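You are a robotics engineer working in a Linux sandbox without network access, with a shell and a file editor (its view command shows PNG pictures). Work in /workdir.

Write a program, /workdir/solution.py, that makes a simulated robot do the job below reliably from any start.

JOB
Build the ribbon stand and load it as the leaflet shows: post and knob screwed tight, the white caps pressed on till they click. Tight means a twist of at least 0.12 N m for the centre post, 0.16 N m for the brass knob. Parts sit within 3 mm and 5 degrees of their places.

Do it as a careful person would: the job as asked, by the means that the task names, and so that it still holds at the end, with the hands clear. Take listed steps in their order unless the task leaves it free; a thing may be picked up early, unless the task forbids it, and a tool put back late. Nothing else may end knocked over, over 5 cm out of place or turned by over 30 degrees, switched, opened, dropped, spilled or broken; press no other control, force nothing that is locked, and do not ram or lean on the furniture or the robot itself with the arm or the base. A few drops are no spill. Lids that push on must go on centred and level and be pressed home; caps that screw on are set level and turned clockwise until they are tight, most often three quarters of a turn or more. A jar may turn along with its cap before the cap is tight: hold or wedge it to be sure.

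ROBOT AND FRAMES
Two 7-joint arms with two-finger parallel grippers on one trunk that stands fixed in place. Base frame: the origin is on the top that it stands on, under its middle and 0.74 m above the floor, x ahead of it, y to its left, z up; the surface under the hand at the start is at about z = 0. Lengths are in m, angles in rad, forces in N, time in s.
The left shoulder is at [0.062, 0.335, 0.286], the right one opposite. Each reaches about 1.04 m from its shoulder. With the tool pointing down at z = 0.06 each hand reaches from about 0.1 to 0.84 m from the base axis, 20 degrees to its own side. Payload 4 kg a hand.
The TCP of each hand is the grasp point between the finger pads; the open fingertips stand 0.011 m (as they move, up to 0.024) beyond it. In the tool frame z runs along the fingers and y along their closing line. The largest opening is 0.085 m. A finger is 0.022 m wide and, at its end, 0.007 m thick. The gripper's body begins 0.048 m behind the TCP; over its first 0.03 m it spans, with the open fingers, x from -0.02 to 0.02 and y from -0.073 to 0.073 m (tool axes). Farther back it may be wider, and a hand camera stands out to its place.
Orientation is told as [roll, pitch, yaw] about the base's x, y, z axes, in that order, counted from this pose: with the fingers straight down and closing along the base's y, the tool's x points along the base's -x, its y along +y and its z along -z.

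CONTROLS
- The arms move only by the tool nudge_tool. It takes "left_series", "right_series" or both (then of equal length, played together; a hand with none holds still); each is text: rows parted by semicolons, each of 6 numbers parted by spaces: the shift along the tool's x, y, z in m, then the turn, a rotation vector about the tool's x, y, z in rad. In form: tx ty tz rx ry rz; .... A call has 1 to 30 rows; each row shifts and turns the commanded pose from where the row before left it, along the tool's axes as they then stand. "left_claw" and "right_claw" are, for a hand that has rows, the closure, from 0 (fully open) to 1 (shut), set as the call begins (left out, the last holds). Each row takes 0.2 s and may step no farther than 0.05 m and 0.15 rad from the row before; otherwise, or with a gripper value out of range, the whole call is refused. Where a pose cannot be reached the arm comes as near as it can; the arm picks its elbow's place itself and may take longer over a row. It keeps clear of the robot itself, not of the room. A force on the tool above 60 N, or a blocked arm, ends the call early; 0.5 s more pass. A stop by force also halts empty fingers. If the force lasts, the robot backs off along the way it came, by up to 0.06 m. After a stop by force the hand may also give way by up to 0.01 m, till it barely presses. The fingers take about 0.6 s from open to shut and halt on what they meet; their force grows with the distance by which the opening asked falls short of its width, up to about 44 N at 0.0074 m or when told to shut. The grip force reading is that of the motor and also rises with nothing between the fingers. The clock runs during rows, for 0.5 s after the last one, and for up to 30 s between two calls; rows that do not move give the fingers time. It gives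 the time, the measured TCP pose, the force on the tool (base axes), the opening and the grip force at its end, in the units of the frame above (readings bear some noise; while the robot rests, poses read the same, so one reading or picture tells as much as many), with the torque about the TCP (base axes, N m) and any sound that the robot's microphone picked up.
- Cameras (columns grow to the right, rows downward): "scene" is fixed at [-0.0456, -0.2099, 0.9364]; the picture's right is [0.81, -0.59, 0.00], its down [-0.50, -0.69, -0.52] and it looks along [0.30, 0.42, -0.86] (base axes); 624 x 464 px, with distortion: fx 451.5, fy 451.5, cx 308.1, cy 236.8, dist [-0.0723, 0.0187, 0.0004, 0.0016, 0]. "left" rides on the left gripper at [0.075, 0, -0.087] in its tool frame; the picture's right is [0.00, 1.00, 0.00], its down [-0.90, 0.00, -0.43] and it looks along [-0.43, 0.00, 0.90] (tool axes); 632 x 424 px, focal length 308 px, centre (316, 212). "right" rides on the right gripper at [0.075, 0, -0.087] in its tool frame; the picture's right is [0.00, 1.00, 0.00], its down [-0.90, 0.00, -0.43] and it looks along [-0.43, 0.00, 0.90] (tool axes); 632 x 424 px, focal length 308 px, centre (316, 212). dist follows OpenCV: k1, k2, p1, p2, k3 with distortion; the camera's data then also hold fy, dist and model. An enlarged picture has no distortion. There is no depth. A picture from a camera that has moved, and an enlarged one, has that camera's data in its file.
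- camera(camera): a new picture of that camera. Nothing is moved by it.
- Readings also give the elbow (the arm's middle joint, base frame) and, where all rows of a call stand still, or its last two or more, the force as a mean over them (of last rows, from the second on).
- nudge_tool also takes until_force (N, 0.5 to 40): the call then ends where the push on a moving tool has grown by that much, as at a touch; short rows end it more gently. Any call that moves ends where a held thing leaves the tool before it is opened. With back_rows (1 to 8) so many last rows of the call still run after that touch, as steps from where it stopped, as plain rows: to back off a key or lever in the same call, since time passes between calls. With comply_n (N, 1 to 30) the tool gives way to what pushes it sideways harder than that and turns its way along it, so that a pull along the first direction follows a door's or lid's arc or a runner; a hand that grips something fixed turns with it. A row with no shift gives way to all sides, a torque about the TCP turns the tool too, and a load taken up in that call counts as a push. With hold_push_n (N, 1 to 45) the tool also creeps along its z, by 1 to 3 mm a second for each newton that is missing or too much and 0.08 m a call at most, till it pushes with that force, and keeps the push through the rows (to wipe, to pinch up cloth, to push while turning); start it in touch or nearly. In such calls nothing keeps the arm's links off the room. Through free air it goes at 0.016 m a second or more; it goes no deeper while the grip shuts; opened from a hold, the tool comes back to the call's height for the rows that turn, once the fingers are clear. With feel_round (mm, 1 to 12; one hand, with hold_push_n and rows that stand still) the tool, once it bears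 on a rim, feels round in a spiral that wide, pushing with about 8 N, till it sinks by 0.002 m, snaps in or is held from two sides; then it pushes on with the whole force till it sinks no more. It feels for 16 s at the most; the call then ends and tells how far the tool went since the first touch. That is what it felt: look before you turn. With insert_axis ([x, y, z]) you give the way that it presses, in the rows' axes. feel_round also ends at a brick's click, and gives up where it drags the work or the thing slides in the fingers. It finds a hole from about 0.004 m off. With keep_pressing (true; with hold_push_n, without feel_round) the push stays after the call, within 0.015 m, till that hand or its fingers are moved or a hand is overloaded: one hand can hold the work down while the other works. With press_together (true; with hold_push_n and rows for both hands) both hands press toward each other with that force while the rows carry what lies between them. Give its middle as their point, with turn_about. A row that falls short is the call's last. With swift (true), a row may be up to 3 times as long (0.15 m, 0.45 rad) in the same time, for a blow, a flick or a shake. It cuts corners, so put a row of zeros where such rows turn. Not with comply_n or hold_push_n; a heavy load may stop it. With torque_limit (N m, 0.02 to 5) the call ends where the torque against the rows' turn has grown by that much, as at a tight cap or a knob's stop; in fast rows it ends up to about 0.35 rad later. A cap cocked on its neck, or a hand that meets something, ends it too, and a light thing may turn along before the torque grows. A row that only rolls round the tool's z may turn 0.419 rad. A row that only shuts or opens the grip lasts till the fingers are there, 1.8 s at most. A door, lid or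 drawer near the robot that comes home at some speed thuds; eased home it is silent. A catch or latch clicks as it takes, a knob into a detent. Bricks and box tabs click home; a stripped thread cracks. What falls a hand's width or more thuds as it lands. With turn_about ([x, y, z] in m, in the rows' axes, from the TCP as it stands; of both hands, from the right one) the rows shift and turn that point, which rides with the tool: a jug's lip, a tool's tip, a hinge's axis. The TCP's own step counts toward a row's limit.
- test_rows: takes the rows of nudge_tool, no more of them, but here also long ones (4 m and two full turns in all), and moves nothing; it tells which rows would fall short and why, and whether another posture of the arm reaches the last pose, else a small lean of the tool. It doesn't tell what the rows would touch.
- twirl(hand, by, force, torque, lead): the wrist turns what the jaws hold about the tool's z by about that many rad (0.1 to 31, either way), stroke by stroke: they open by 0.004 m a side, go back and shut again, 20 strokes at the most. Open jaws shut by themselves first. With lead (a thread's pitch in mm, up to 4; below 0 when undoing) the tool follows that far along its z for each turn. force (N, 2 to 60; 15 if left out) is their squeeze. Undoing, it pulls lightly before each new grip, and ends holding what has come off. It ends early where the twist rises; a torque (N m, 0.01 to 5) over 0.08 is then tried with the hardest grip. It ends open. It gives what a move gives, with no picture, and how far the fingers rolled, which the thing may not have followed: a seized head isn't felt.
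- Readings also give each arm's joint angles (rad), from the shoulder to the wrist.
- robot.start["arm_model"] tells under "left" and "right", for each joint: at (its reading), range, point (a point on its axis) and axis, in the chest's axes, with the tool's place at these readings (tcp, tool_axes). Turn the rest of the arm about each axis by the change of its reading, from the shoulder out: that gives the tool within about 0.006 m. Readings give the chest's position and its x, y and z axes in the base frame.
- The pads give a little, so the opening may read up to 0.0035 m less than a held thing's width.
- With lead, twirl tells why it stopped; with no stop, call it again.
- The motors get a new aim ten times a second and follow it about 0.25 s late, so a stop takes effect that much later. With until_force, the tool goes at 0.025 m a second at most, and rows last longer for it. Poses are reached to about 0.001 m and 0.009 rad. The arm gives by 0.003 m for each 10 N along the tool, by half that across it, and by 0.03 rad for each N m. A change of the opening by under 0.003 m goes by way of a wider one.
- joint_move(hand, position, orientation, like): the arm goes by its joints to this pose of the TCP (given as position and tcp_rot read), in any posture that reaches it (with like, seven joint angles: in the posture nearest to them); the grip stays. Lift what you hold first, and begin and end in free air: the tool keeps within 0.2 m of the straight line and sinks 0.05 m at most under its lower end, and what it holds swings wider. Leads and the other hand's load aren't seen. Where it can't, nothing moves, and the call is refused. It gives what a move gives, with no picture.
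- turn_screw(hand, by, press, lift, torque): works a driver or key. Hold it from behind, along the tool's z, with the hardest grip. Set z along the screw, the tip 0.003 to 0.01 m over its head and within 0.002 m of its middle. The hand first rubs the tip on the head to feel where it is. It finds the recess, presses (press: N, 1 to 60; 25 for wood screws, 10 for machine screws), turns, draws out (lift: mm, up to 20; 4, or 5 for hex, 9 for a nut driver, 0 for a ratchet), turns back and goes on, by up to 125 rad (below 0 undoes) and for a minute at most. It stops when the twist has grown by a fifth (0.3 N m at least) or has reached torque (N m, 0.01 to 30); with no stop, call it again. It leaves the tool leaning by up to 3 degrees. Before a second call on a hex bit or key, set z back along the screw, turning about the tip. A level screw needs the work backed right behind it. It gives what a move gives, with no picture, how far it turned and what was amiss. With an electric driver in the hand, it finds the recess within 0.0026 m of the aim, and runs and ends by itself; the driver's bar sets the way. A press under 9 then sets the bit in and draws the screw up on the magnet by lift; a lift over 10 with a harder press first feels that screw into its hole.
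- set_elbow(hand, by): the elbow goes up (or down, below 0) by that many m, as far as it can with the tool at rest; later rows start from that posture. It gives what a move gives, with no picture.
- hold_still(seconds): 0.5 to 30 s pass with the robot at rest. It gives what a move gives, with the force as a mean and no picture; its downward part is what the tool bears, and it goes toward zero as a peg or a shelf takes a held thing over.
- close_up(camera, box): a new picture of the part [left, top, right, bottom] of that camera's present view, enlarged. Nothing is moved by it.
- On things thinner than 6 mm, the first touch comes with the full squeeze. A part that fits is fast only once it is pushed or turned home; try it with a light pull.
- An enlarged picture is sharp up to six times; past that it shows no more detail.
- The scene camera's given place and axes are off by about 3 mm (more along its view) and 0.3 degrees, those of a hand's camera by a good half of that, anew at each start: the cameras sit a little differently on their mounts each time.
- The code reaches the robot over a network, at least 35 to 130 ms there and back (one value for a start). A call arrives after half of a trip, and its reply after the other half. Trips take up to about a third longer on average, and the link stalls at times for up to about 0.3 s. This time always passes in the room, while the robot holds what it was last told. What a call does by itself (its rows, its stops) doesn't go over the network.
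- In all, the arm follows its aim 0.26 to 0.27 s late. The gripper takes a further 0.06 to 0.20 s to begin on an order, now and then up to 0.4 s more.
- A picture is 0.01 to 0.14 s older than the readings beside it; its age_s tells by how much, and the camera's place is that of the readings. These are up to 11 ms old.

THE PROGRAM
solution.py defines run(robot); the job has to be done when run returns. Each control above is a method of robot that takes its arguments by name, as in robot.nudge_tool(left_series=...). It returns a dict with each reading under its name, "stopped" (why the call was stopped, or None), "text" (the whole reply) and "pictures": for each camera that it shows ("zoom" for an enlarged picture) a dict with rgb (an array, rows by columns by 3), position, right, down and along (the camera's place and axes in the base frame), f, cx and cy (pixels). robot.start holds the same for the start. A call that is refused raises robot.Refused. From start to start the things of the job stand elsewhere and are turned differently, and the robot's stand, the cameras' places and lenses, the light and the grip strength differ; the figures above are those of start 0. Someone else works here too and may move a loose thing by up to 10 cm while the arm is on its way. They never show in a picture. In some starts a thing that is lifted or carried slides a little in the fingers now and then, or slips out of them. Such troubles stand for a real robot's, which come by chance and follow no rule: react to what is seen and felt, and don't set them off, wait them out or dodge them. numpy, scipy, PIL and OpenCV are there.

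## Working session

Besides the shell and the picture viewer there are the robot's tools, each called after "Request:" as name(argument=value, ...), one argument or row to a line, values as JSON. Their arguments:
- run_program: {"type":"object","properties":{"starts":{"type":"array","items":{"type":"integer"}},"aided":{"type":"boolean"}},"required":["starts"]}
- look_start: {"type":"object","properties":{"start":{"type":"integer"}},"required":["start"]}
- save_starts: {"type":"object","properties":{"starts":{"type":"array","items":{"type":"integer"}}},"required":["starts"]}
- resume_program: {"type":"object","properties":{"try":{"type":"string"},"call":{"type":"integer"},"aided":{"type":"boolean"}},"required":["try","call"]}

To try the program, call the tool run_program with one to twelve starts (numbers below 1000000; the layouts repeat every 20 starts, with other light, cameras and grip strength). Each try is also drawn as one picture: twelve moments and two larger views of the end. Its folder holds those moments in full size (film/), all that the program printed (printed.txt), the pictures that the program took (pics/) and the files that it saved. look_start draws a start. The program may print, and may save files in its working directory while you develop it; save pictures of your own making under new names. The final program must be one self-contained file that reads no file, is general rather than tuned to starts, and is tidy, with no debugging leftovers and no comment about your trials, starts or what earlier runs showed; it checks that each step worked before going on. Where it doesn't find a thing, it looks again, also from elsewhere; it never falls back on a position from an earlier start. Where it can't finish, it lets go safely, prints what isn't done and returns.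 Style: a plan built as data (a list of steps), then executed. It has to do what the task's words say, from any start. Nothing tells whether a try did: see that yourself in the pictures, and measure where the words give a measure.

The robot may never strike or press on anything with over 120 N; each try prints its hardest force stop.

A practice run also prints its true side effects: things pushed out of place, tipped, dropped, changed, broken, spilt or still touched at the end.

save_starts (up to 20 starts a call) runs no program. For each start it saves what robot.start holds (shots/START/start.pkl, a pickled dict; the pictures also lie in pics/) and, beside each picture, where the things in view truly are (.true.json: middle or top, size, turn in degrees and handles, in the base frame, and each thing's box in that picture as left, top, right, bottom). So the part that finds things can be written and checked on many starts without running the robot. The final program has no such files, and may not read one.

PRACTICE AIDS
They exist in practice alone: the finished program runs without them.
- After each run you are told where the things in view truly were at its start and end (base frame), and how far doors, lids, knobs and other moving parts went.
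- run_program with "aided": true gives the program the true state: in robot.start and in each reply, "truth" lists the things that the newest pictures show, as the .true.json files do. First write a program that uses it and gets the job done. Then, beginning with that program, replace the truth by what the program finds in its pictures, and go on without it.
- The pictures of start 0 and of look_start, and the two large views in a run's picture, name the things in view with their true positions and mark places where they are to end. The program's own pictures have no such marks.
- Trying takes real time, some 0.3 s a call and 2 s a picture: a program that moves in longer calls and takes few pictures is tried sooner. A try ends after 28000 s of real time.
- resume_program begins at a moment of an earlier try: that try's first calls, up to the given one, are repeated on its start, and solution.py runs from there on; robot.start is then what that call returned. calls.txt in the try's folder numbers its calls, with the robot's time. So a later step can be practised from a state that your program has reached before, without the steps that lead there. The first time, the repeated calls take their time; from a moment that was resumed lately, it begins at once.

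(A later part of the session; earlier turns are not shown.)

```bash
cd /workdir && ls -la . dev src runs tmp && cat dev/util.py && cat dev/lib0.py
```

```text
.:
total 48
drwxr-xr-x  9 agent agent 4096 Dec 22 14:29 .
drwxr-xr-x 22 root  root  4096 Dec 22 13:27 ..
drwxr-xr-x  2 agent agent 4096 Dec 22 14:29 dev
drwxr-xr-x  2 agent agent 4096 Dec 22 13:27 pics
drwxr-xr-x 14 agent agent 4096 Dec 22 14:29 runs
drwxr-xr-x 22 agent agent 4096 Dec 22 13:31 shots
-rw-r--r--  1 agent agent 6202 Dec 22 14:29 solution.py
drwxr-xr-x  2 agent agent 4096 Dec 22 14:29 src
drwxr-xr-x  3 agent agent 4096 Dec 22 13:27 start0
drwxr-xr-x  2 agent agent 4096 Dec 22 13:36 tmp

dev:
total 24
drwxr-xr-x 2 agent agent 4096 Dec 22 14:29 .
drwxr-xr-x 9 agent agent 4096 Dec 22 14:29 ..
-rw-r--r-- 1 agent agent 5129 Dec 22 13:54 lib0.py
-rw-r--r-- 1 agent agent 1073 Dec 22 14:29 t1.py
-rw-r--r-- 1 agent agent 1672 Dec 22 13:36 util.py

runs:
total 56
drwxr-xr-x 14 agent agent 4096 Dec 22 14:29 .
drwxr-xr-x  9 agent agent 4096 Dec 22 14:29 ..
drwxr-xr-x  3 agent agent 4096 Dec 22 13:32 002_start1
drwxr-xr-x  4 agent agent 4096 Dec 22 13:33 003_start5
drwxr-xr-x  4 agent agent 4096 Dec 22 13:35 004_start9
drwxr-xr-x  4 agent agent 4096 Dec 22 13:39 005_start9
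drwxr-xr-x  4 agent agent 4096 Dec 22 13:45 006_start9
drwxr-xr-x  4 agent agent 4096 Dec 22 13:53 007_start9
drwxr-xr-x  4 agent agent 4096 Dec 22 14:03 008_start9
drwxr-xr-x  4 agent agent 4096 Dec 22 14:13 009_start9
drwxr-xr-x  4 agent agent 4096 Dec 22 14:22 010_start0
drwxr-xr-x  4 agent agent 4096 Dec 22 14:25 010_start1
drwxr-xr-x  4 agent agent 4096 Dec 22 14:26 010_start18
drwxr-xr-x  4 agent agent 4096 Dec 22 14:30 011_start15

src:
total 8
drwxr-xr-x 2 agent agent 4096 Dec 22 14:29 .
drwxr-xr-x 9 agent agent 4096 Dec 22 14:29 ..

tmp:
total 8616
drwxr-xr-x 2 agent agent    4096 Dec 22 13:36 .
drwxr-xr-x 9 agent agent    4096 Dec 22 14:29 ..
-rw-r--r-- 1 agent agent    1547 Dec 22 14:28 a.py
-rw-r--r-- 1 agent agent    2055 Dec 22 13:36 ba.py
-rw-r--r-- 1 agent agent    1714 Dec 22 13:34 leaf.py
-rw-r--r-- 1 agent agent 1473186 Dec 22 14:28 m.png
-rw-r--r-- 1 agent agent     614 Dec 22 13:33 mont.py
-rw-r--r-- 1 agent agent 2146256 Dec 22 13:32 sc0.png
-rw-r--r-- 1 agent agent 2225175 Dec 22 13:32 sc1.png
-rw-r--r-- 1 agent agent 2190015 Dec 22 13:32 sc2.png
-rw-r--r-- 1 agent agent  751658 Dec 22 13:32 sc3.png
-rw-r--r-- 1 agent agent    1245 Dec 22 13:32 survey.py
import json, numpy as np, cv2, glob
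def load(f):
    f=f[:-4] if f.endswith('.png') else f
    p=json.load(open(f+'.json'))
    for k in ('position','right','down','along','dist'):
        if k in p: p[k]=np.array(p[k],float)
    p['rgb']=cv2.imread(f+'.png')[...,::-1].copy(); p['file']=f; return p
def proj(p,X):
    d=np.asarray(X)-p['position']; x=d@p['right']/(d@p['along']); y=d@p['down']/(d@p['along'])
    if 'dist' in p:
        k1,k2,p1,p2,k3=p['dist']; r2=x*x+y*y; s=1+k1*r2+k2*r2*r2
        x,y=x*s+2*p1*x*y+p2*(r2+2*x*x), y*s+p1*(r2+2*y*y)+2*p2*x*y
    return np.stack([x*p['f']+p['cx'],y*p['f']+p['cy']],-1)
def plane(p,uv,z):
    uv=np.asarray(uv,float); d=p['along']+((uv[...,:1]-p['cx'])*p['right']+(uv[...,1:]-p['cy'])*p['down'])/p['f']
    return p['position']+d*((z-p['position'][2])/d[...,2:])
def ortho(p,c,half,z,res=0.0005):
    g=np.arange(-half,half,res); Y,X=np.meshgrid(c[1]-g,c[0]-g)
    uv=(proj(p,np.stack([X,Y,X*0+z],-1))-0.5).astype(np.float32)
    return cv2.remap(p['rgb'],uv[...,0],uv[...,1],cv2.INTER_LINEAR)
def tile(ims,cols,out='/workdir/tmp/m.png'):
    H=max(i.shape[0] for i in ims);W=max(i.shape[1] for i in ims)
    M=np.zeros(((len(ims)+cols-1)//cols*H,cols*W,3),np.uint8)
    for k,i in enumerate(ims): M[k//cols*H:k//cols*H+i.shape[0],k%cols*W:k%cols*W+i.shape[1]]=i
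    cv2.imwrite(out,M[...,::-1])
def tri(obs):
    A=np.zeros((3,3));b=np.zeros(3)
    for p,(u,v) in obs:
        d=p['along']+((u-p['cx'])*p['right']+(v-p['cy'])*p['down'])/p['f']; d/=np.linalg.norm(d)
        M=np.eye(3)-np.outer(d,d); A+=M; b+=M@p['position']
    return np.linalg.solve(A,b)
np.set_printoptions(precision=4,suppress=True,linewidth=160)
import numpy as np, time, pickle
from scipy.spatial.transform import Rotation as Rot
DOWN=np.diag([-1.,1.,-1.])
def rv(v): return Rot.from_rotvec(v).as_matrix()
def att(yaw,lean=0.): return rv([0,0,yaw])@DOWN@rv([0,lean,0])
class Bot:
    def __init__(s,robot): s.r=robot; s.last=robot.start; s.cmd={h:s.pose(h) for h in('left','right')}
    def pose(s,h): return np.array(s.last[h+'_position']), Rot.from_euler('xyz',s.last[h+'_tcp_rot']).as_matrix()@DOWN
    def call(s,name,**k):
        r=getattr(s.r,name)(**k)
        if 'left_position' in r: s.last=r
        return r
    def show(s,h,tag=''):
        r=s.last
        known={'stopped','text','clock','truth','pictures','chest position','chest axes','scene','left','right','arm_model'}
        extra={k:v for k,v in r.items() if k not in known and not k.startswith(('left_','right_')) and 'allow a turn' not in k and not k.startswith('stopped in')}
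        print(tag,r['clock'],r[h+'_position'],r[h+'_tcp_rot'],'F',r[h+'_contact_force'],'M',r[h+'_moment'],'w',r[h+'_gripper_width'],r[h+'_grip_force'],(r[h+'_joint angles'] if tag.startswith('jm') else ''),(r['stopped'] or '')[:150],extra or '')
    def move(s,h,p,R=None,claw=None,step=0.045,turn=0.14,still=0,tag='move',**k):
        p0,R0=s.cmd[h]; p=np.array(p,float); R=R0 if R is None else R
        w=Rot.from_matrix(R0.T@R).as_rotvec()
        n=max(1,int(np.ceil(max(np.linalg.norm(p-p0)/step,np.linalg.norm(w)/turn))))
        rows=[np.r_[(R0@rv(w*i/n)).T@(p-p0)/n,w/n] for i in range(n)]+[np.zeros(6)]*still
        for i in range(0,len(rows),30):
            a={h+'_series':';'.join(' '.join('%.5f'%x for x in r) for r in rows[i:i+30])}
            if claw is not None: a[h+'_claw']=claw
            r=s.call('nudge_tool',**a,**k)
            if r['stopped']: break
        p1,R1=s.pose(h); s.cmd[h]=(p,R)
        if 'hold_push_n' in k or 'comply_n' in k: s.cmd[h]=(p1,R)
        elif r['stopped']:
            d=(p-p0)/(np.linalg.norm(p-p0)+1e-9); s.cmd[h]=(p0+d*((p1-p0)@d),R)
        s.show(h,'%s err %s %s'%(tag,np.round((p1-p)*1000,1),np.round(Rot.from_matrix(R1@R.T).as_rotvec()*1000)))
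        return r
    def rel(s,h,d,**k): return s.move(h,s.cmd[h][0]+d,**k)
    def claw(s,h,c,n=1):
        r=s.call('nudge_tool',**{h+'_series':';'.join(['0 0 0 0 0 0']*n),h+'_claw':c}); s.show(h,'claw %.3f'%c); return r
    def cam(s,c): return s.call('camera',camera=c)['pictures'][c]
    def zoom(s,c,X,half):
        if c=='scene':
            k=s.scene; d=np.array(X)-k['position']; z=d@k['along']; x,y=d@k['right']/z,d@k['down']/z
            g=1+k['dist'][0]*(x*x+y*y); u,v,f=k['cx']+k['f']*x*g,k['cy']+k['f']*y*g,k['f']
        else:
            p,R=s.pose(c); d=R.T@(np.array(X)-p)-[0.075,0,-0.087]; z=d@[-0.43,0,0.903]
            u,v,f=316+308*d[1]/z,212+308*(d@[-0.903,0,-0.43])/z,308
        r=half*f/z
        return s.call('close_up',camera=c,box=[int(max(0,u-r*1.4)),int(max(0,v-r)),int(min(620,u+r*1.4)),int(min(422,v+r))])['pictures']['zoom']
    def jm(s,h,p,R,like=None):
        k={} if like is None else {'like':[float(x) for x in like]}
        r=s.call('joint_move',hand=h,position=[float(x) for x in p],orientation=[float(x) for x in Rot.from_matrix(R@DOWN).as_euler('xyz')],**k)
        s.cmd[h]=(np.array(p,float),R); s.show(h,'jm err %s'%np.round((s.pose(h)[0]-p)*1000,1)); return r
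    def raw(s,h,rows,tag='raw',**k):
        if 'claw' in k: k[h+'_claw']=k.pop('claw')
        r=s.call('nudge_tool',**{h+'_series':';'.join(' '.join('%.5f'%x for x in r) for r in rows)},**k); s.show(h,tag); return r
def cl(w): return float(np.clip(1-w/0.085,0,1))
def truth(b,name,cam='scene'):
    r=b.call('camera',camera=cam)
    if cam=='scene': b.scene=r['pictures']['scene']
    print('   truth',[(t['centre'],t['yaw'],t['tilt'],t['foot_top_z'],{k:v for k,v in t.items() if k not in('name','centre','yaw','tilt','foot_top_z','size','box')}) for t in r['truth'] if t['name']==name])
import cv2
from scipy.ndimage import map_coordinates
from scipy.optimize import least_squares
def proj(p,X):
    d=np.asarray(X)-p['position']; x=d@p['right']/(d@p['along']); y=d@p['down']/(d@p['along'])
    return np.stack([x*p['f']+p['cx']-0.5,y*p['f']+p['cy']-0.5],-1)
def rings(p,C):
    a=np.linspace(0,2*np.pi,72,endpoint=False); e=np.stack([np.cos(a),np.sin(a),0*a],-1)
    lab=cv2.cvtColor(p['rgb'].astype(np.float32)/255,cv2.COLOR_RGB2Lab); out=[]
    for k in range(3):
        c=np.array([C[0]+0.055*np.cos(k*2.0944),C[1]+0.055*np.sin(k*2.0944),0.033]); r=np.linspace(0.021,0.036,61)
        X=c+e[:,None]*r[None,:,None]; uv=proj(p,X)
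        v=np.stack([map_coordinates(lab[...,j],[uv[...,1],uv[...,0]],order=1) for j in (1,2)],-1)
        d=(v-v[:,:5].mean(1,keepdims=True))@np.array([[1,0],[0,-1],[-1,0]][k]); w=np.clip(d-0.55*d.max(1,keepdims=True),0,None)+1e-9
        Y=((X*w[...,None]).sum(1)/w.sum(1)[:,None])[:,:2]*1000
        out.append(least_squares(lambda y:np.linalg.norm(Y-y[:2],axis=1)-y[2],np.r_[c[:2]*1000,29.7],loss='cauchy',f_scale=0.2).x/1000)
    H=np.array(out); c=H.mean(0); print('   rings',c.round(4),np.degrees(np.arctan2(H[:,1]-c[1],H[:,0]-c[0])).round(1)); return H*[1,1,0]
```

```bash
cd /workdir && cat dev/t1.py; cat tmp/mont.py; ls shots/0 shots/0/pics; cat shots/0/pics/000_scene.true.json | head -80
```

```text
def ik(h,p,R):
    s=1 if h=='left' else -1
    w=np.array(p)-0.3095*R[:,2]-[0.06,0.33*s,0.286]; az=np.arctan2(w[1],w[0]); d=np.linalg.norm(w); a,b=0.4208,0.3143
    q4=np.arccos((d*d-a*a-b*b)/(2*a*b)); q2=np.arccos(w[2]/d)-np.arctan2(b*np.sin(q4),a+b*np.cos(q4))
    M=(rv([0,0,az])@rv([0,q2+q4,0])).T@R@rv([0,0,np.pi]); q5,q6,q7=Rot.from_matrix(M).as_euler('ZYZ')
    return np.array([-s*az,q2,0,q4,s*q5,q6,s*q7])
def hd(psi,lean=0): return att(psi+np.pi,lean)
def run(robot):
    b=Bot(robot)
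    def go(h,p,R): q=ik(h,p,R); print(q.round(3)); b.jm(h,p,R,q)
    go('right',[0.3,-0.5,0.28],hd(-1.57))
    for p in ([0.36,-0.2,0.42],[0.3,-0.25,0.55]):
        go('left',p,hd(-1.1,1.9)); b.cam('left')
    go("left",[0.1,0.7,0.28],hd(1.57))
    for p in ([0.36,0.16,0.42],[0.32,0.16,0.55]):
        go('right',p,hd(1.1,1.9)); b.cam('right')
    go('right',[0.3,-0.5,0.28],hd(-1.57))
    for p,psi in (([0.45,0.25,0.3],1.57),([0.45,0.0,0.3],1.57),([0.4,-0.15,0.3],-1.57),([0.4,0.1,0.3],-1.57)):
        go('left',p,rv([0,-0.3,0])@hd(psi)); b.cam('left')
    print(' '*3000)
import sys, numpy as np, cv2
# usage: mont.py out cols scale files...
out,cols,scale=sys.argv[1],int(sys.argv[2]),float(sys.argv[3])
ims=[]
for f in sys.argv[4:]:
    im=cv2.imread(f); im=cv2.resize(im,None,fx=scale,fy=scale,interpolation=cv2.INTER_AREA if scale<1 else cv2.INTER_CUBIC)
    cv2.putText(im,f.split('/')[-1][:-4],(3,14),0,0.45,(255,0,255),1); ims.append(im)
H=max(i.shape[0] for i in ims);W=max(i.shape[1] for i in ims)
rows=(len(ims)+cols-1)//cols
M=np.zeros((rows*H,cols*W,3),np.uint8)
for k,i in enumerate(ims): M[k//cols*H:k//cols*H+i.shape[0],k%cols*W:k%cols*W+i.shape[1]]=i
cv2.imwrite(out,M)
shots/0:
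pics
start.pkl

shots/0/pics:
000_left.json
000_left.png
000_left.true.json
000_right.json
000_right.png
000_right.true.json
000_scene.json
000_scene.png
000_scene.true.json
{"time_s": 0.0, "things": [{"name": "stand peg", "centre": [0.42, 0.57, 0.076], "size": [0.012, 0.012, 0.126], "yaw": -90.0, "tilt": 0, "foot_top_z": [0.013, 0.139], "box": [279, 98, 285, 129]}, {"name": "stand peg", "centre": [0.42, 0.52, 0.076], "size": [0.012, 0.012, 0.126], "yaw": -90.0, "tilt": 0, "foot_top_z": [0.013, 0.139], "box": [289, 108, 295, 140]}, {"name": "stand peg", "centre": [0.42, 0.47, 0.076], "size": [0.012, 0.012, 0.126], "yaw": -90.0, "tilt": 0, "foot_top_z": [0.013, 0.139], "box": [300, 120, 306, 151]}, {"name": "ribbon spool", "centre": [0.342, 0.0, 0.02], "size": [0.054, 0.051, 0.026], "yaw": 41.0, "tilt": 0, "foot_top_z": [0.007, 0.033], "box": [385, 286, 411, 314]}, {"name": "ribbon spool", "centre": [0.413, -0.188, 0.013], "size": [0.054, 0.051, 0.026], "yaw": 110.0, "tilt": 0, "foot_top_z": [0.0, 0.026], "box": [467, 336, 497, 365]}, {"name": "ribbon spool", "centre": [0.113, 0.113, 0.013], "size": [0.054, 0.051, 0.026], "yaw": -123.0, "tilt": 0, "foot_top_z": [0.0, 0.026], "box": [270, 306, 295, 333]}, {"name": "tape roll", "centre": [0.351, -0.081, 0.02], "size": [0.048, 0.046, 0.026], "yaw": -26.0, "tilt": 0, "foot_top_z": [0.007, 0.033], "box": [414, 313, 440, 339]}, {"name": "tape roll", "centre": [0.198, 0.007, 0.02], "size": [0.048, 0.046, 0.026], "yaw": 32.0, "tilt": 0, "foot_top_z": [0.007, 0.033], "box": [332, 322, 356, 348]}, {"name": "tape roll", "centre": [0.546, -0.036, 0.013], "size": [0.048, 0.046, 0.026], "yaw": 14.0, "tilt": 0, "foot_top_z": [0.0, 0.026], "box": [461, 253, 486, 277]}, {"name": "twine bobbin", "centre": [0.34, 0.083, 0.02], "size": [0.044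, 0.041, 0.026], "yaw": 11.0, "tilt": 0, "foot_top_z": [0.007, 0.033], "box": [363, 262, 384, 284]}, {"name": "twine bobbin", "centre": [0.428, -0.015, 0.02], "size": [0.044, 0.041, 0.026], "yaw": 34.0, "tilt": 0, "foot_top_z": [0.007, 0.033], "box": [421, 273, 443, 295]}, {"name": "twine bobbin", "centre": [0.436, 0.096, 0.02], "size": [0.044, 0.041, 0.026], "yaw": -146.0, "tilt": 0, "foot_top_z": [0.007, 0.033], "box": [391, 237, 412, 258]}, {"name": "top plate", "centre": [0.289, 0.532, 0.027], "size": [0.125, 0.112, 0.008], "yaw": -80.0, "tilt": 0, "foot_top_z": [0.023, 0.031], "box": [220, 145, 266, 182]}, {"name": "centre post", "centre": [0.42, 0.415, 0.066], "size": [0.022, 0.022, 0.105], "yaw": -90.0, "tilt": 0, "foot_top_z": [0.013, 0.118], "box": [312, 139, 320, 171]}, {"name": "peg cap", "centre": [0.504, 0.555, 0.01], "size": [0.02, 0.02, 0.019], "yaw": 176.0, "tilt": 0, "foot_top_z": [0.0, 0.019], "box": [306, 120, 313, 128]}, {"name": "peg cap", "centre": [0.353, 0.419, 0.017], "size": [0.02, 0.02, 0.019], "yaw": -42.0, "tilt": 0, "foot_top_z": [0.007, 0.026], "box": [290, 172, 298, 182]}]}
```

View /workdir/start0/pics/000_scene.png

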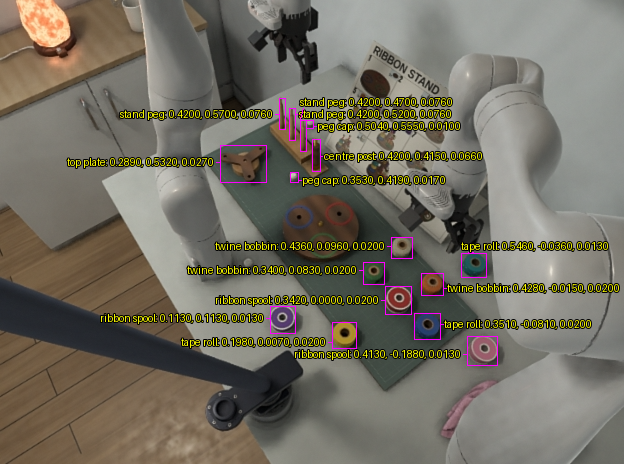

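```bash
cd /workdir && for r in runs/*; do echo $r $(ls $r/pics/*.png 2>/dev/null | wc -l); done; ls runs/003_start5/pics/*.png runs/004_start9/pics/*.png | xargs -n1 basename | tr '\n' ' '; python tmp/mont.py tmp/m.png 3 1 $(ls runs/003_start5/pics/*_left.png runs/003_start5/pics/*_right.png | head -9)
```

```text
runs/002_start1 3
runs/003_start5 13
runs/004_start9 21
runs/005_start9 11
runs/006_start9 7
runs/007_start9 9
runs/008_start9 19
runs/009_start9 8
runs/010_start0 8
runs/010_start1 8
runs/010_start18 26
runs/011_start15 3
000_left.png 000_right.png 000_scene.png 001_zoom.png 002_zoom.png 003_zoom.png 004_zoom.png 005_zoom.png 006_zoom.png 007_zoom.png 008_zoom.png 009_zoom.png 010_zoom.png 000_left.png 000_right.png 000_scene.png 019_left.png 020_zoom.png 025_left.png 026_zoom.png 030_left.png 031_zoom.png 036_left.png 037_zoom.png 042_left.png 043_zoom.png 048_left.png 049_zoom.png 053_left.png 054_zoom.png 056_left.png 057_zoom.png 058_zoom.png 059_zoom.png 
```

View /workdir/tmp/m.png

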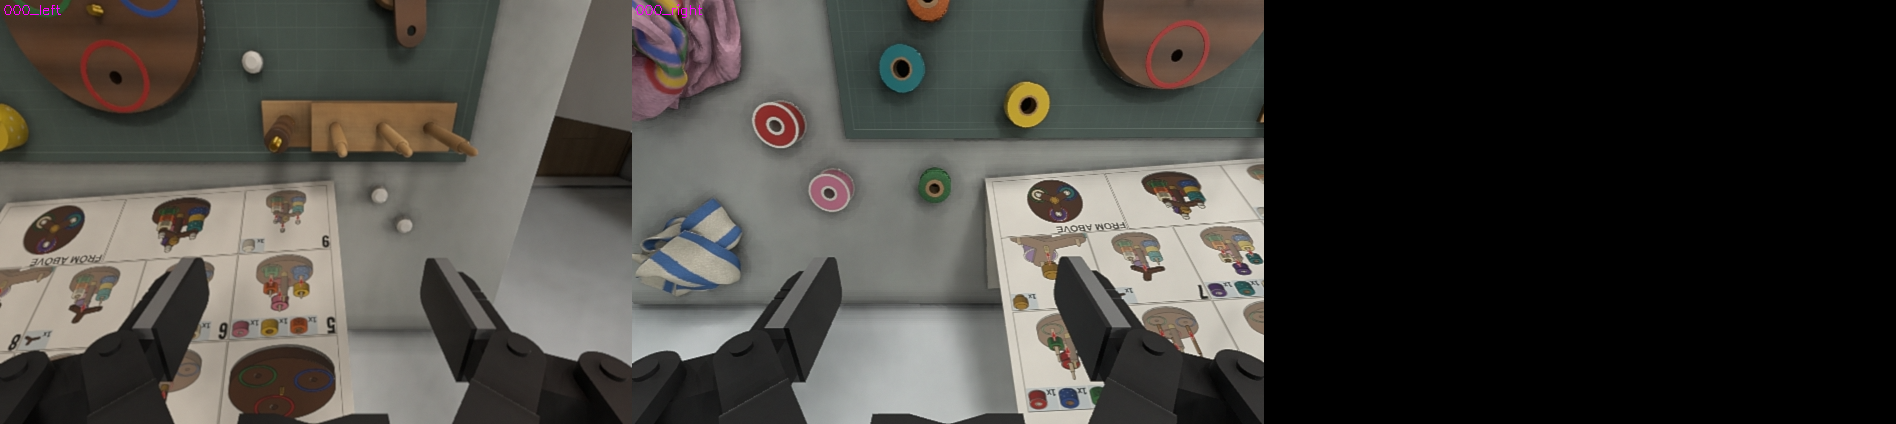

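```bash
cd /workdir && python tmp/mont.py tmp/m.png 4 0.7 $(ls runs/010_start18/pics/*.png | tail -20); cat runs/010_start18/printed.txt | cut -c1-200 | head -40
```

```text
T0 1797949275.209139
jm err [ 0.  -0.2 -0.2] 7.7 [0.35, -0.3002, 0.2998] [-0.004, 0.003, -3.141] F [-0.3, 0.3, -0.6] M [-0.01, -0.04, 0.02] w 0.0854 0.0 [0.136, -0.021, 0.04, 1.906, -0.002, 1.253, -0.094]  
jm err [0.2 0.  0.1] 15.1 [0.3002, 0.55, 0.2401] [0.003, -0.004, -2.336] F [-0.1, -0.1, 0.4] M [-0.01, -0.02, -0.03] w 0.0851 0.1 [-0.801, 0.127, -0.059, 1.955, 0.005, 1.063, -0.066]  
jm err [-0.1  0.2  0.6] 20.6 [0.2999, 0.5502, 0.2406] [0.002, 0.0, -0.771] F [0.3, 0.9, 1.0] M [-0.02, -0.01, 0.02] w 0.0851 0.0 [-0.806, 0.122, -0.068, 1.958, 0.01, 1.059, -1.635]  
claw 0.000 21.5 [0.2998, 0.5501, 0.2404] [0.002, 0.0, -0.771] F [0.7, 0.3, 0.0] M [0.01, 0.0, 0.0] w 0.0851 0.1   
claw 0.294 22.9 [0.2998, 0.5502, 0.2404] [0.002, 0.0, -0.771] F [-0.4, 0.5, -0.4] M [0.0, 0.02, 0.02] w 0.0603 0.1   
claw 0.588 24.4 [0.2998, 0.5502, 0.2404] [0.002, 0.0, -0.771] F [0.1, 0.5, 0.4] M [0.01, 0.01, 0.02] w 0.0353 0.0   
claw 1.000 25.8 [0.2998, 0.5502, 0.2403] [0.002, 0.0, -0.771] F [-0.3, -0.3, 0.2] M [-0.02, -0.04, -0.01] w 0.0 17.2   
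jm err [0.  0.2 0.1] 29.0 [0.42, 0.4152, 0.2401] [-0.004, 0.004, -1.571] F [-1.1, -0.1, 0.2] M [0.0, 0.0, 0.0] w 0.0 17.3 [-0.005, 0.22, 0.279, 1.841, -0.065, 1.091, -1.264]  
move err [-0.3 -0.1 -0.2] [-0. -2. -0.] 30.9 [0.4197, 0.4149, 0.0878] [0.002, 0.0, -1.571] F [-0.3, 0.6, -0.3] M [0.03, -0.04, 0.0] w 0.05 0.1   
claw 1.000 32.6 [0.4197, 0.4148, 0.0881] [0.002, 0.0, -1.571] F [-0.9, 0.4, -0.3] M [0.01, -0.03, -0.01] w 0.0222 22.6   
move err [-0.8 -0.6  1.4] [-0. -2. -1.] 34.2 [0.4192, 0.4144, 0.2394] [0.002, 0.0, -1.572] F [-0.3, 0.6, -0.7] M [-0.01, -0.02, 0.03] w 0.0222 23.3   
jm err [0.2 0.3 0.2] 39.0 [0.3152, 0.2503, 0.2402] [-0.003, -0.002, -0.803] F [0.8, 0.3, -0.9] M [0.02, -0.01, 0.0] w 0.0222 22.8 [0.147, -0.009, -0.147, 2.101, -0.005, 1.047, -2.628]  
move err [ 0.4  0.7 -0.8] [-4.  1. -3.] 40.5 [0.3154, 0.2507, 0.1242] [-0.003, -0.002, -0.803] F [0.0, 0.2, 0.7] M [0.04, 0.0, 0.03] w 0.0222 22.6   
move err [ 0.1 -0.1  8.3] [-4.  1. -3.] 42.6 [0.3151, 0.2499, 0.1133] [-0.003, -0.002, -0.803] F [0.8, -0.4, 0.1] M [0.03, 0.01, -0.02] w 0.0222 22.8  stopped in row 8 (left hand): the force on the to
turn 47.4 [0.3152, 0.2503, 0.1123] [0.0, 0.004, 0.281] F [-1.1, 0.9, -0.5] M [0.01, 0.0, 0.0] w 0.0222 23.2   
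claw 0.624 48.6 [0.3151, 0.2503, 0.1123] [0.0, 0.004, 0.283] F [0.2, 0.0, 0.6] M [-0.03, 0.0, 0.0] w 0.0321 0.1   
back 53.0 [0.3155, 0.2491, 0.1123] [0.002, -0.003, -0.794] F [0.3, 0.5, -1.2] M [-0.03, 0.01, 0.03] w 0.0321 0.0   
claw 1.000 54.0 [0.3155, 0.2495, 0.1121] [0.003, -0.003, -0.799] F [1.0, 1.0, 0.2] M [0.03, -0.03, -0.02] w 0.0216 22.5   
71.03797650337219
turn 58.5 [0.3158, 0.2507, 0.1113] [0.0, -0.004, 0.286] F [0.5, 2.6, -0.1] M [0.12, 0.01, -0.01] w 0.0216 22.7   
claw 0.624 59.7 [0.3151, 0.2501, 0.1111] [-0.004, 0.003, 0.283] F [-0.7, 0.2, -0.3] M [0.0, -0.01, -0.01] w 0.0321 0.0   
back 64.1 [0.3149, 0.2491, 0.1113] [0.0, -0.002, -0.796] F [0.1, -0.2, 0.3] M [0.01, 0.0, 0.02] w 0.0321 0.2   
claw 1.000 65.3 [0.3153, 0.2499, 0.1112] [0.002, -0.001, -0.798] F [1.3, 2.5, 0.2] M [0.06, -0.07, 0.02] w 0.022 23.1   
92.62821364402771
turn 69.7 [0.3158, 0.2509, 0.1103] [0.0, -0.003, 0.279] F [-0.1, 1.4, 0.3] M [0.13, -0.06, -0.04] w 0.022 22.8   
claw 0.624 71.3 [0.3148, 0.2501, 0.1102] [0.0, -0.003, 0.279] F [-0.1, -0.3, -0.1] M [-0.04, -0.02, 0.01] w 0.0321 0.0   
back 75.6 [0.3155, 0.2498, 0.1093] [0.003, -0.004, -0.801] F [0.9, 0.9, -0.7] M [-0.01, 0.0, 0.02] w 0.0321 0.0   
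claw 1.000 76.6 [0.3149, 0.2504, 0.1097] [0.002, -0.006, -0.803] F [0.2, 0.0, -0.4] M [0.01, -0.03, 0.03] w 0.0217 22.5   
113.6378378868103
turn 81.1 [0.3151, 0.2506, 0.1085] [0.0, -0.003, 0.281] F [-3.4, 3.4, -0.2] M [0.01, 0.06, 0.01] w 0.0217 22.6   
claw 0.624 82.7 [0.3147, 0.2495, 0.1083] [0.0, -0.003, 0.286] F [0.1, 0.2, -0.6] M [0.04, -0.03, 0.01] w 0.032 0.0   
back 87.3 [0.3158, 0.2494, 0.1087] [0.0, -0.001, -0.794] F [0.3, 0.6, 0.4] M [0.0, 0.01, -0.01] w 0.032 0.1   
claw 1.000 88.3 [0.3153, 0.2501, 0.1087] [0.001, -0.002, -0.801] F [0.1, 0.7, 0.6] M [0.06, -0.01, -0.01] w 0.022 22.7   
135.33403086662292
twirl 106.6 [0.3148, 0.2507, 0.1077] [0.0, -0.002, 2.124] F [-0.2, 0.8, -0.3] M [0.0, 0.01, -0.01] w 0.0324 0.0  the twist at the wrist rose to the torque asked for {'fingers rolled': 3.875, 'strokes'
173.7044870853424
   truth [([0.315, 0.251, 0.086], -46.0, 0, [0.033, 0.138], {})]
move err [ 0.5 -0.6  1.1] [-1. -3. -0.] 107.9 [0.3153, 0.2501, 0.2288] [-0.002, 0.0, 2.124] F [0.0, 1.2, -1.3] M [-0.03, -0.03, -0.03] w 0.0324 0.2   
jm err [ 0.2  0.  -0.1] 111.2 [0.3018, 0.5347, 0.2399] [0.0, 0.0, -2.964] F [0.1, 0.4, -0.3] M [0.02, 0.02, -0.02] w 0.0324 0.1 [-0.494, 0.099, 0.234, 1.988, -0.026, 1.058, 0.562]  
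```

View /workdir/tmp/m.png

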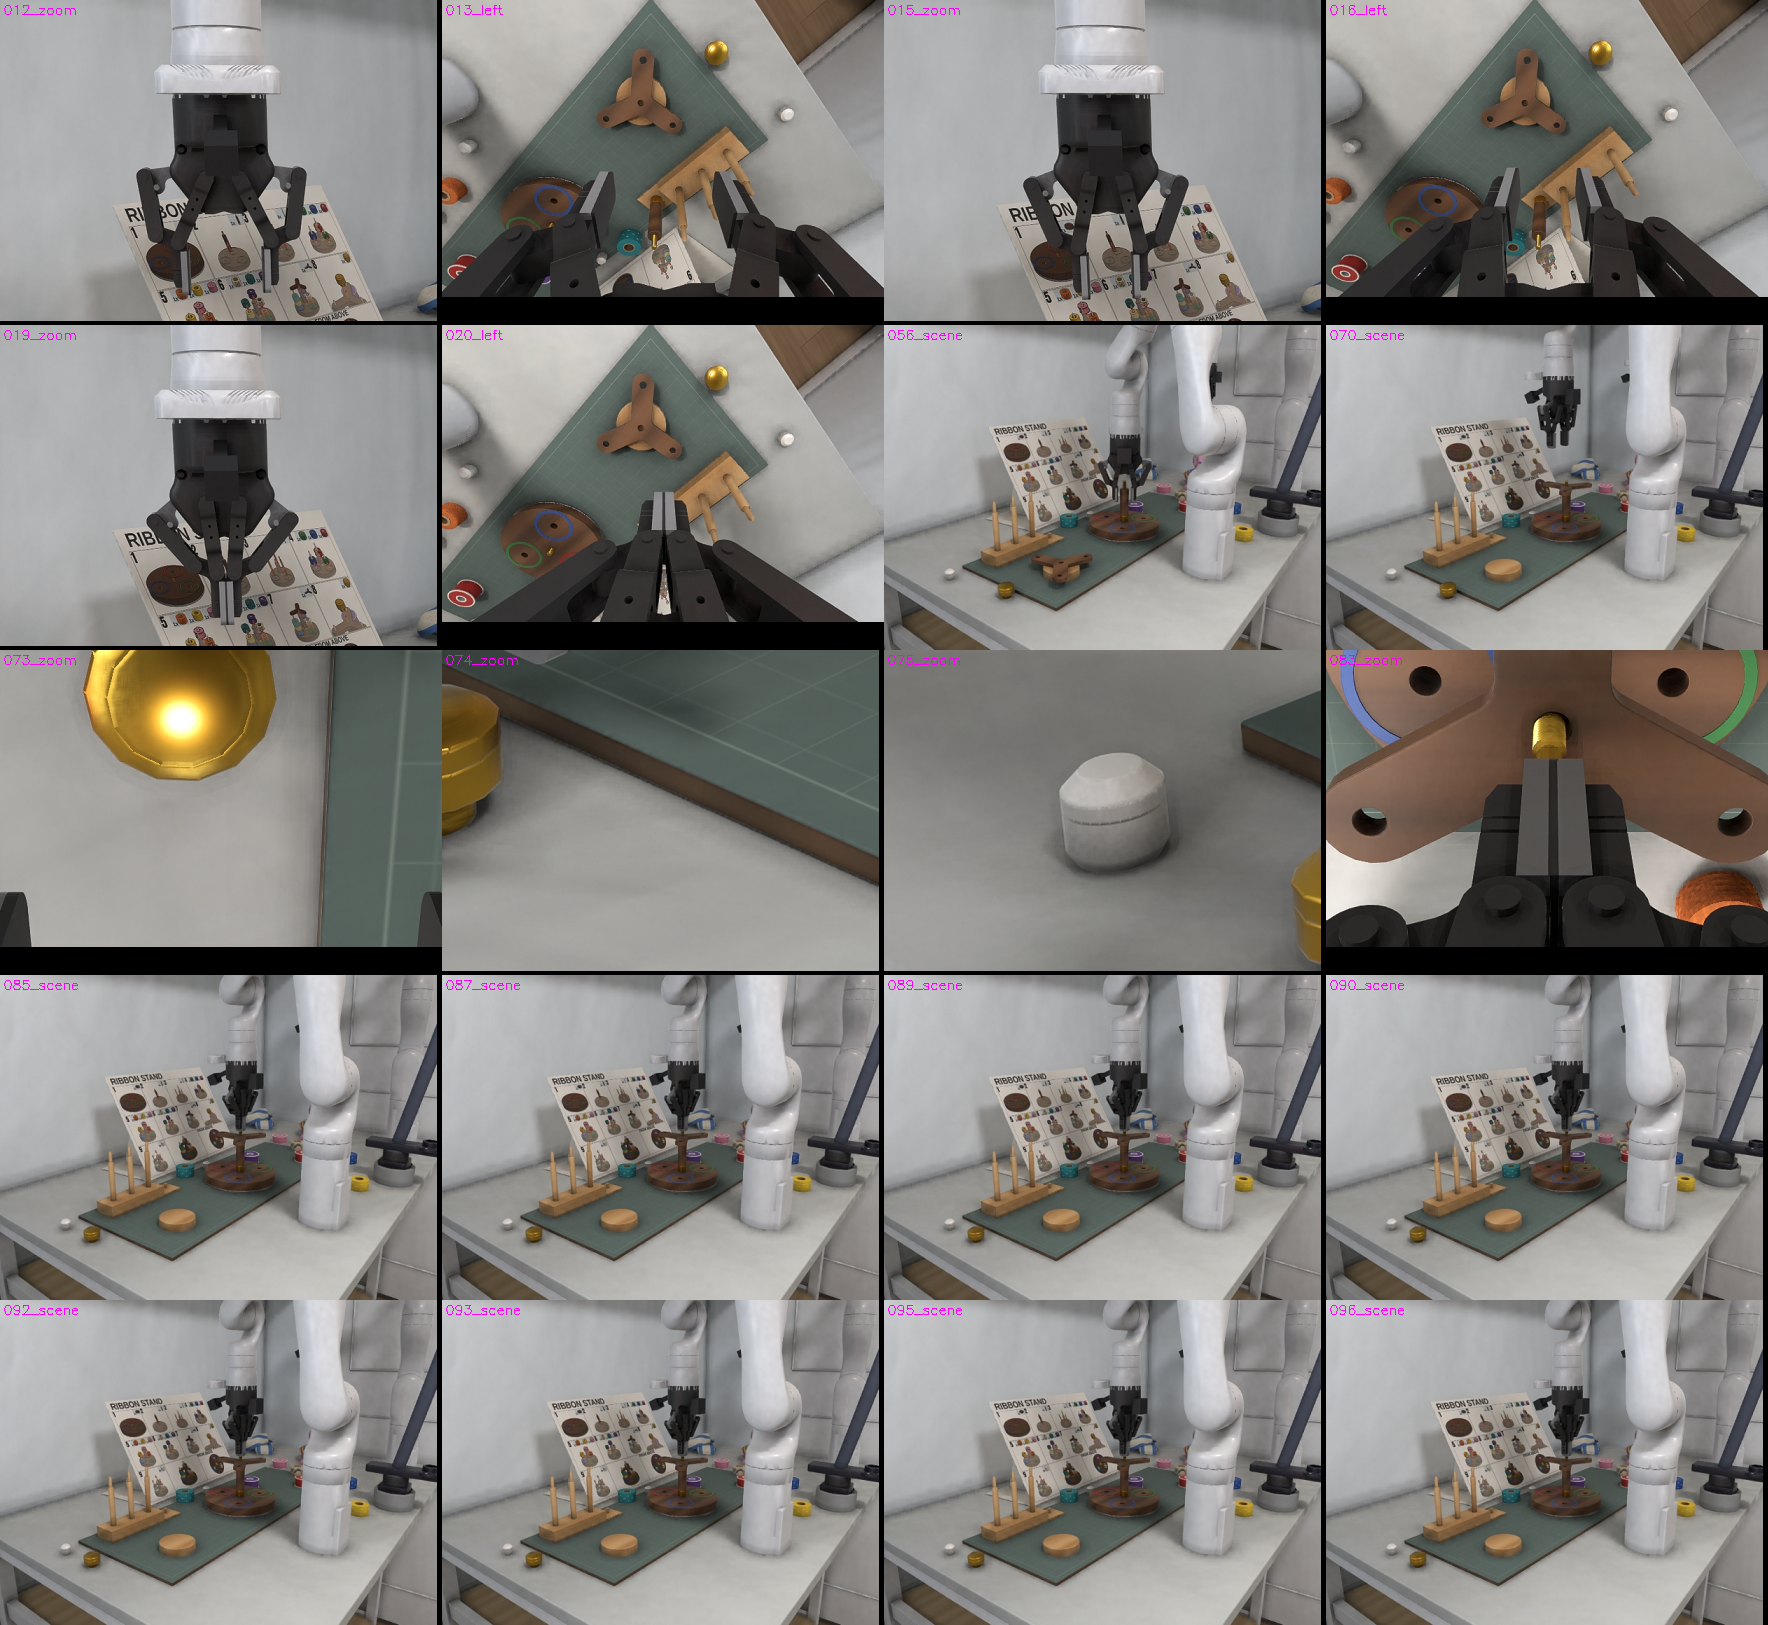

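Request:
save_starts(
  starts=[34,35,54,55],
)

```text
shots/34: start.pkl, pics/000_scene.true.json, pics/000_right.true.json, pics/000_left.true.json
shots/35: start.pkl, pics/000_scene.true.json, pics/000_right.true.json, pics/000_left.true.json
shots/54: start.pkl, pics/000_scene.true.json, pics/000_right.true.json, pics/000_left.true.json
shots/55: start.pkl, pics/000_scene.true.json, pics/000_right.true.json, pics/000_left.true.json
```

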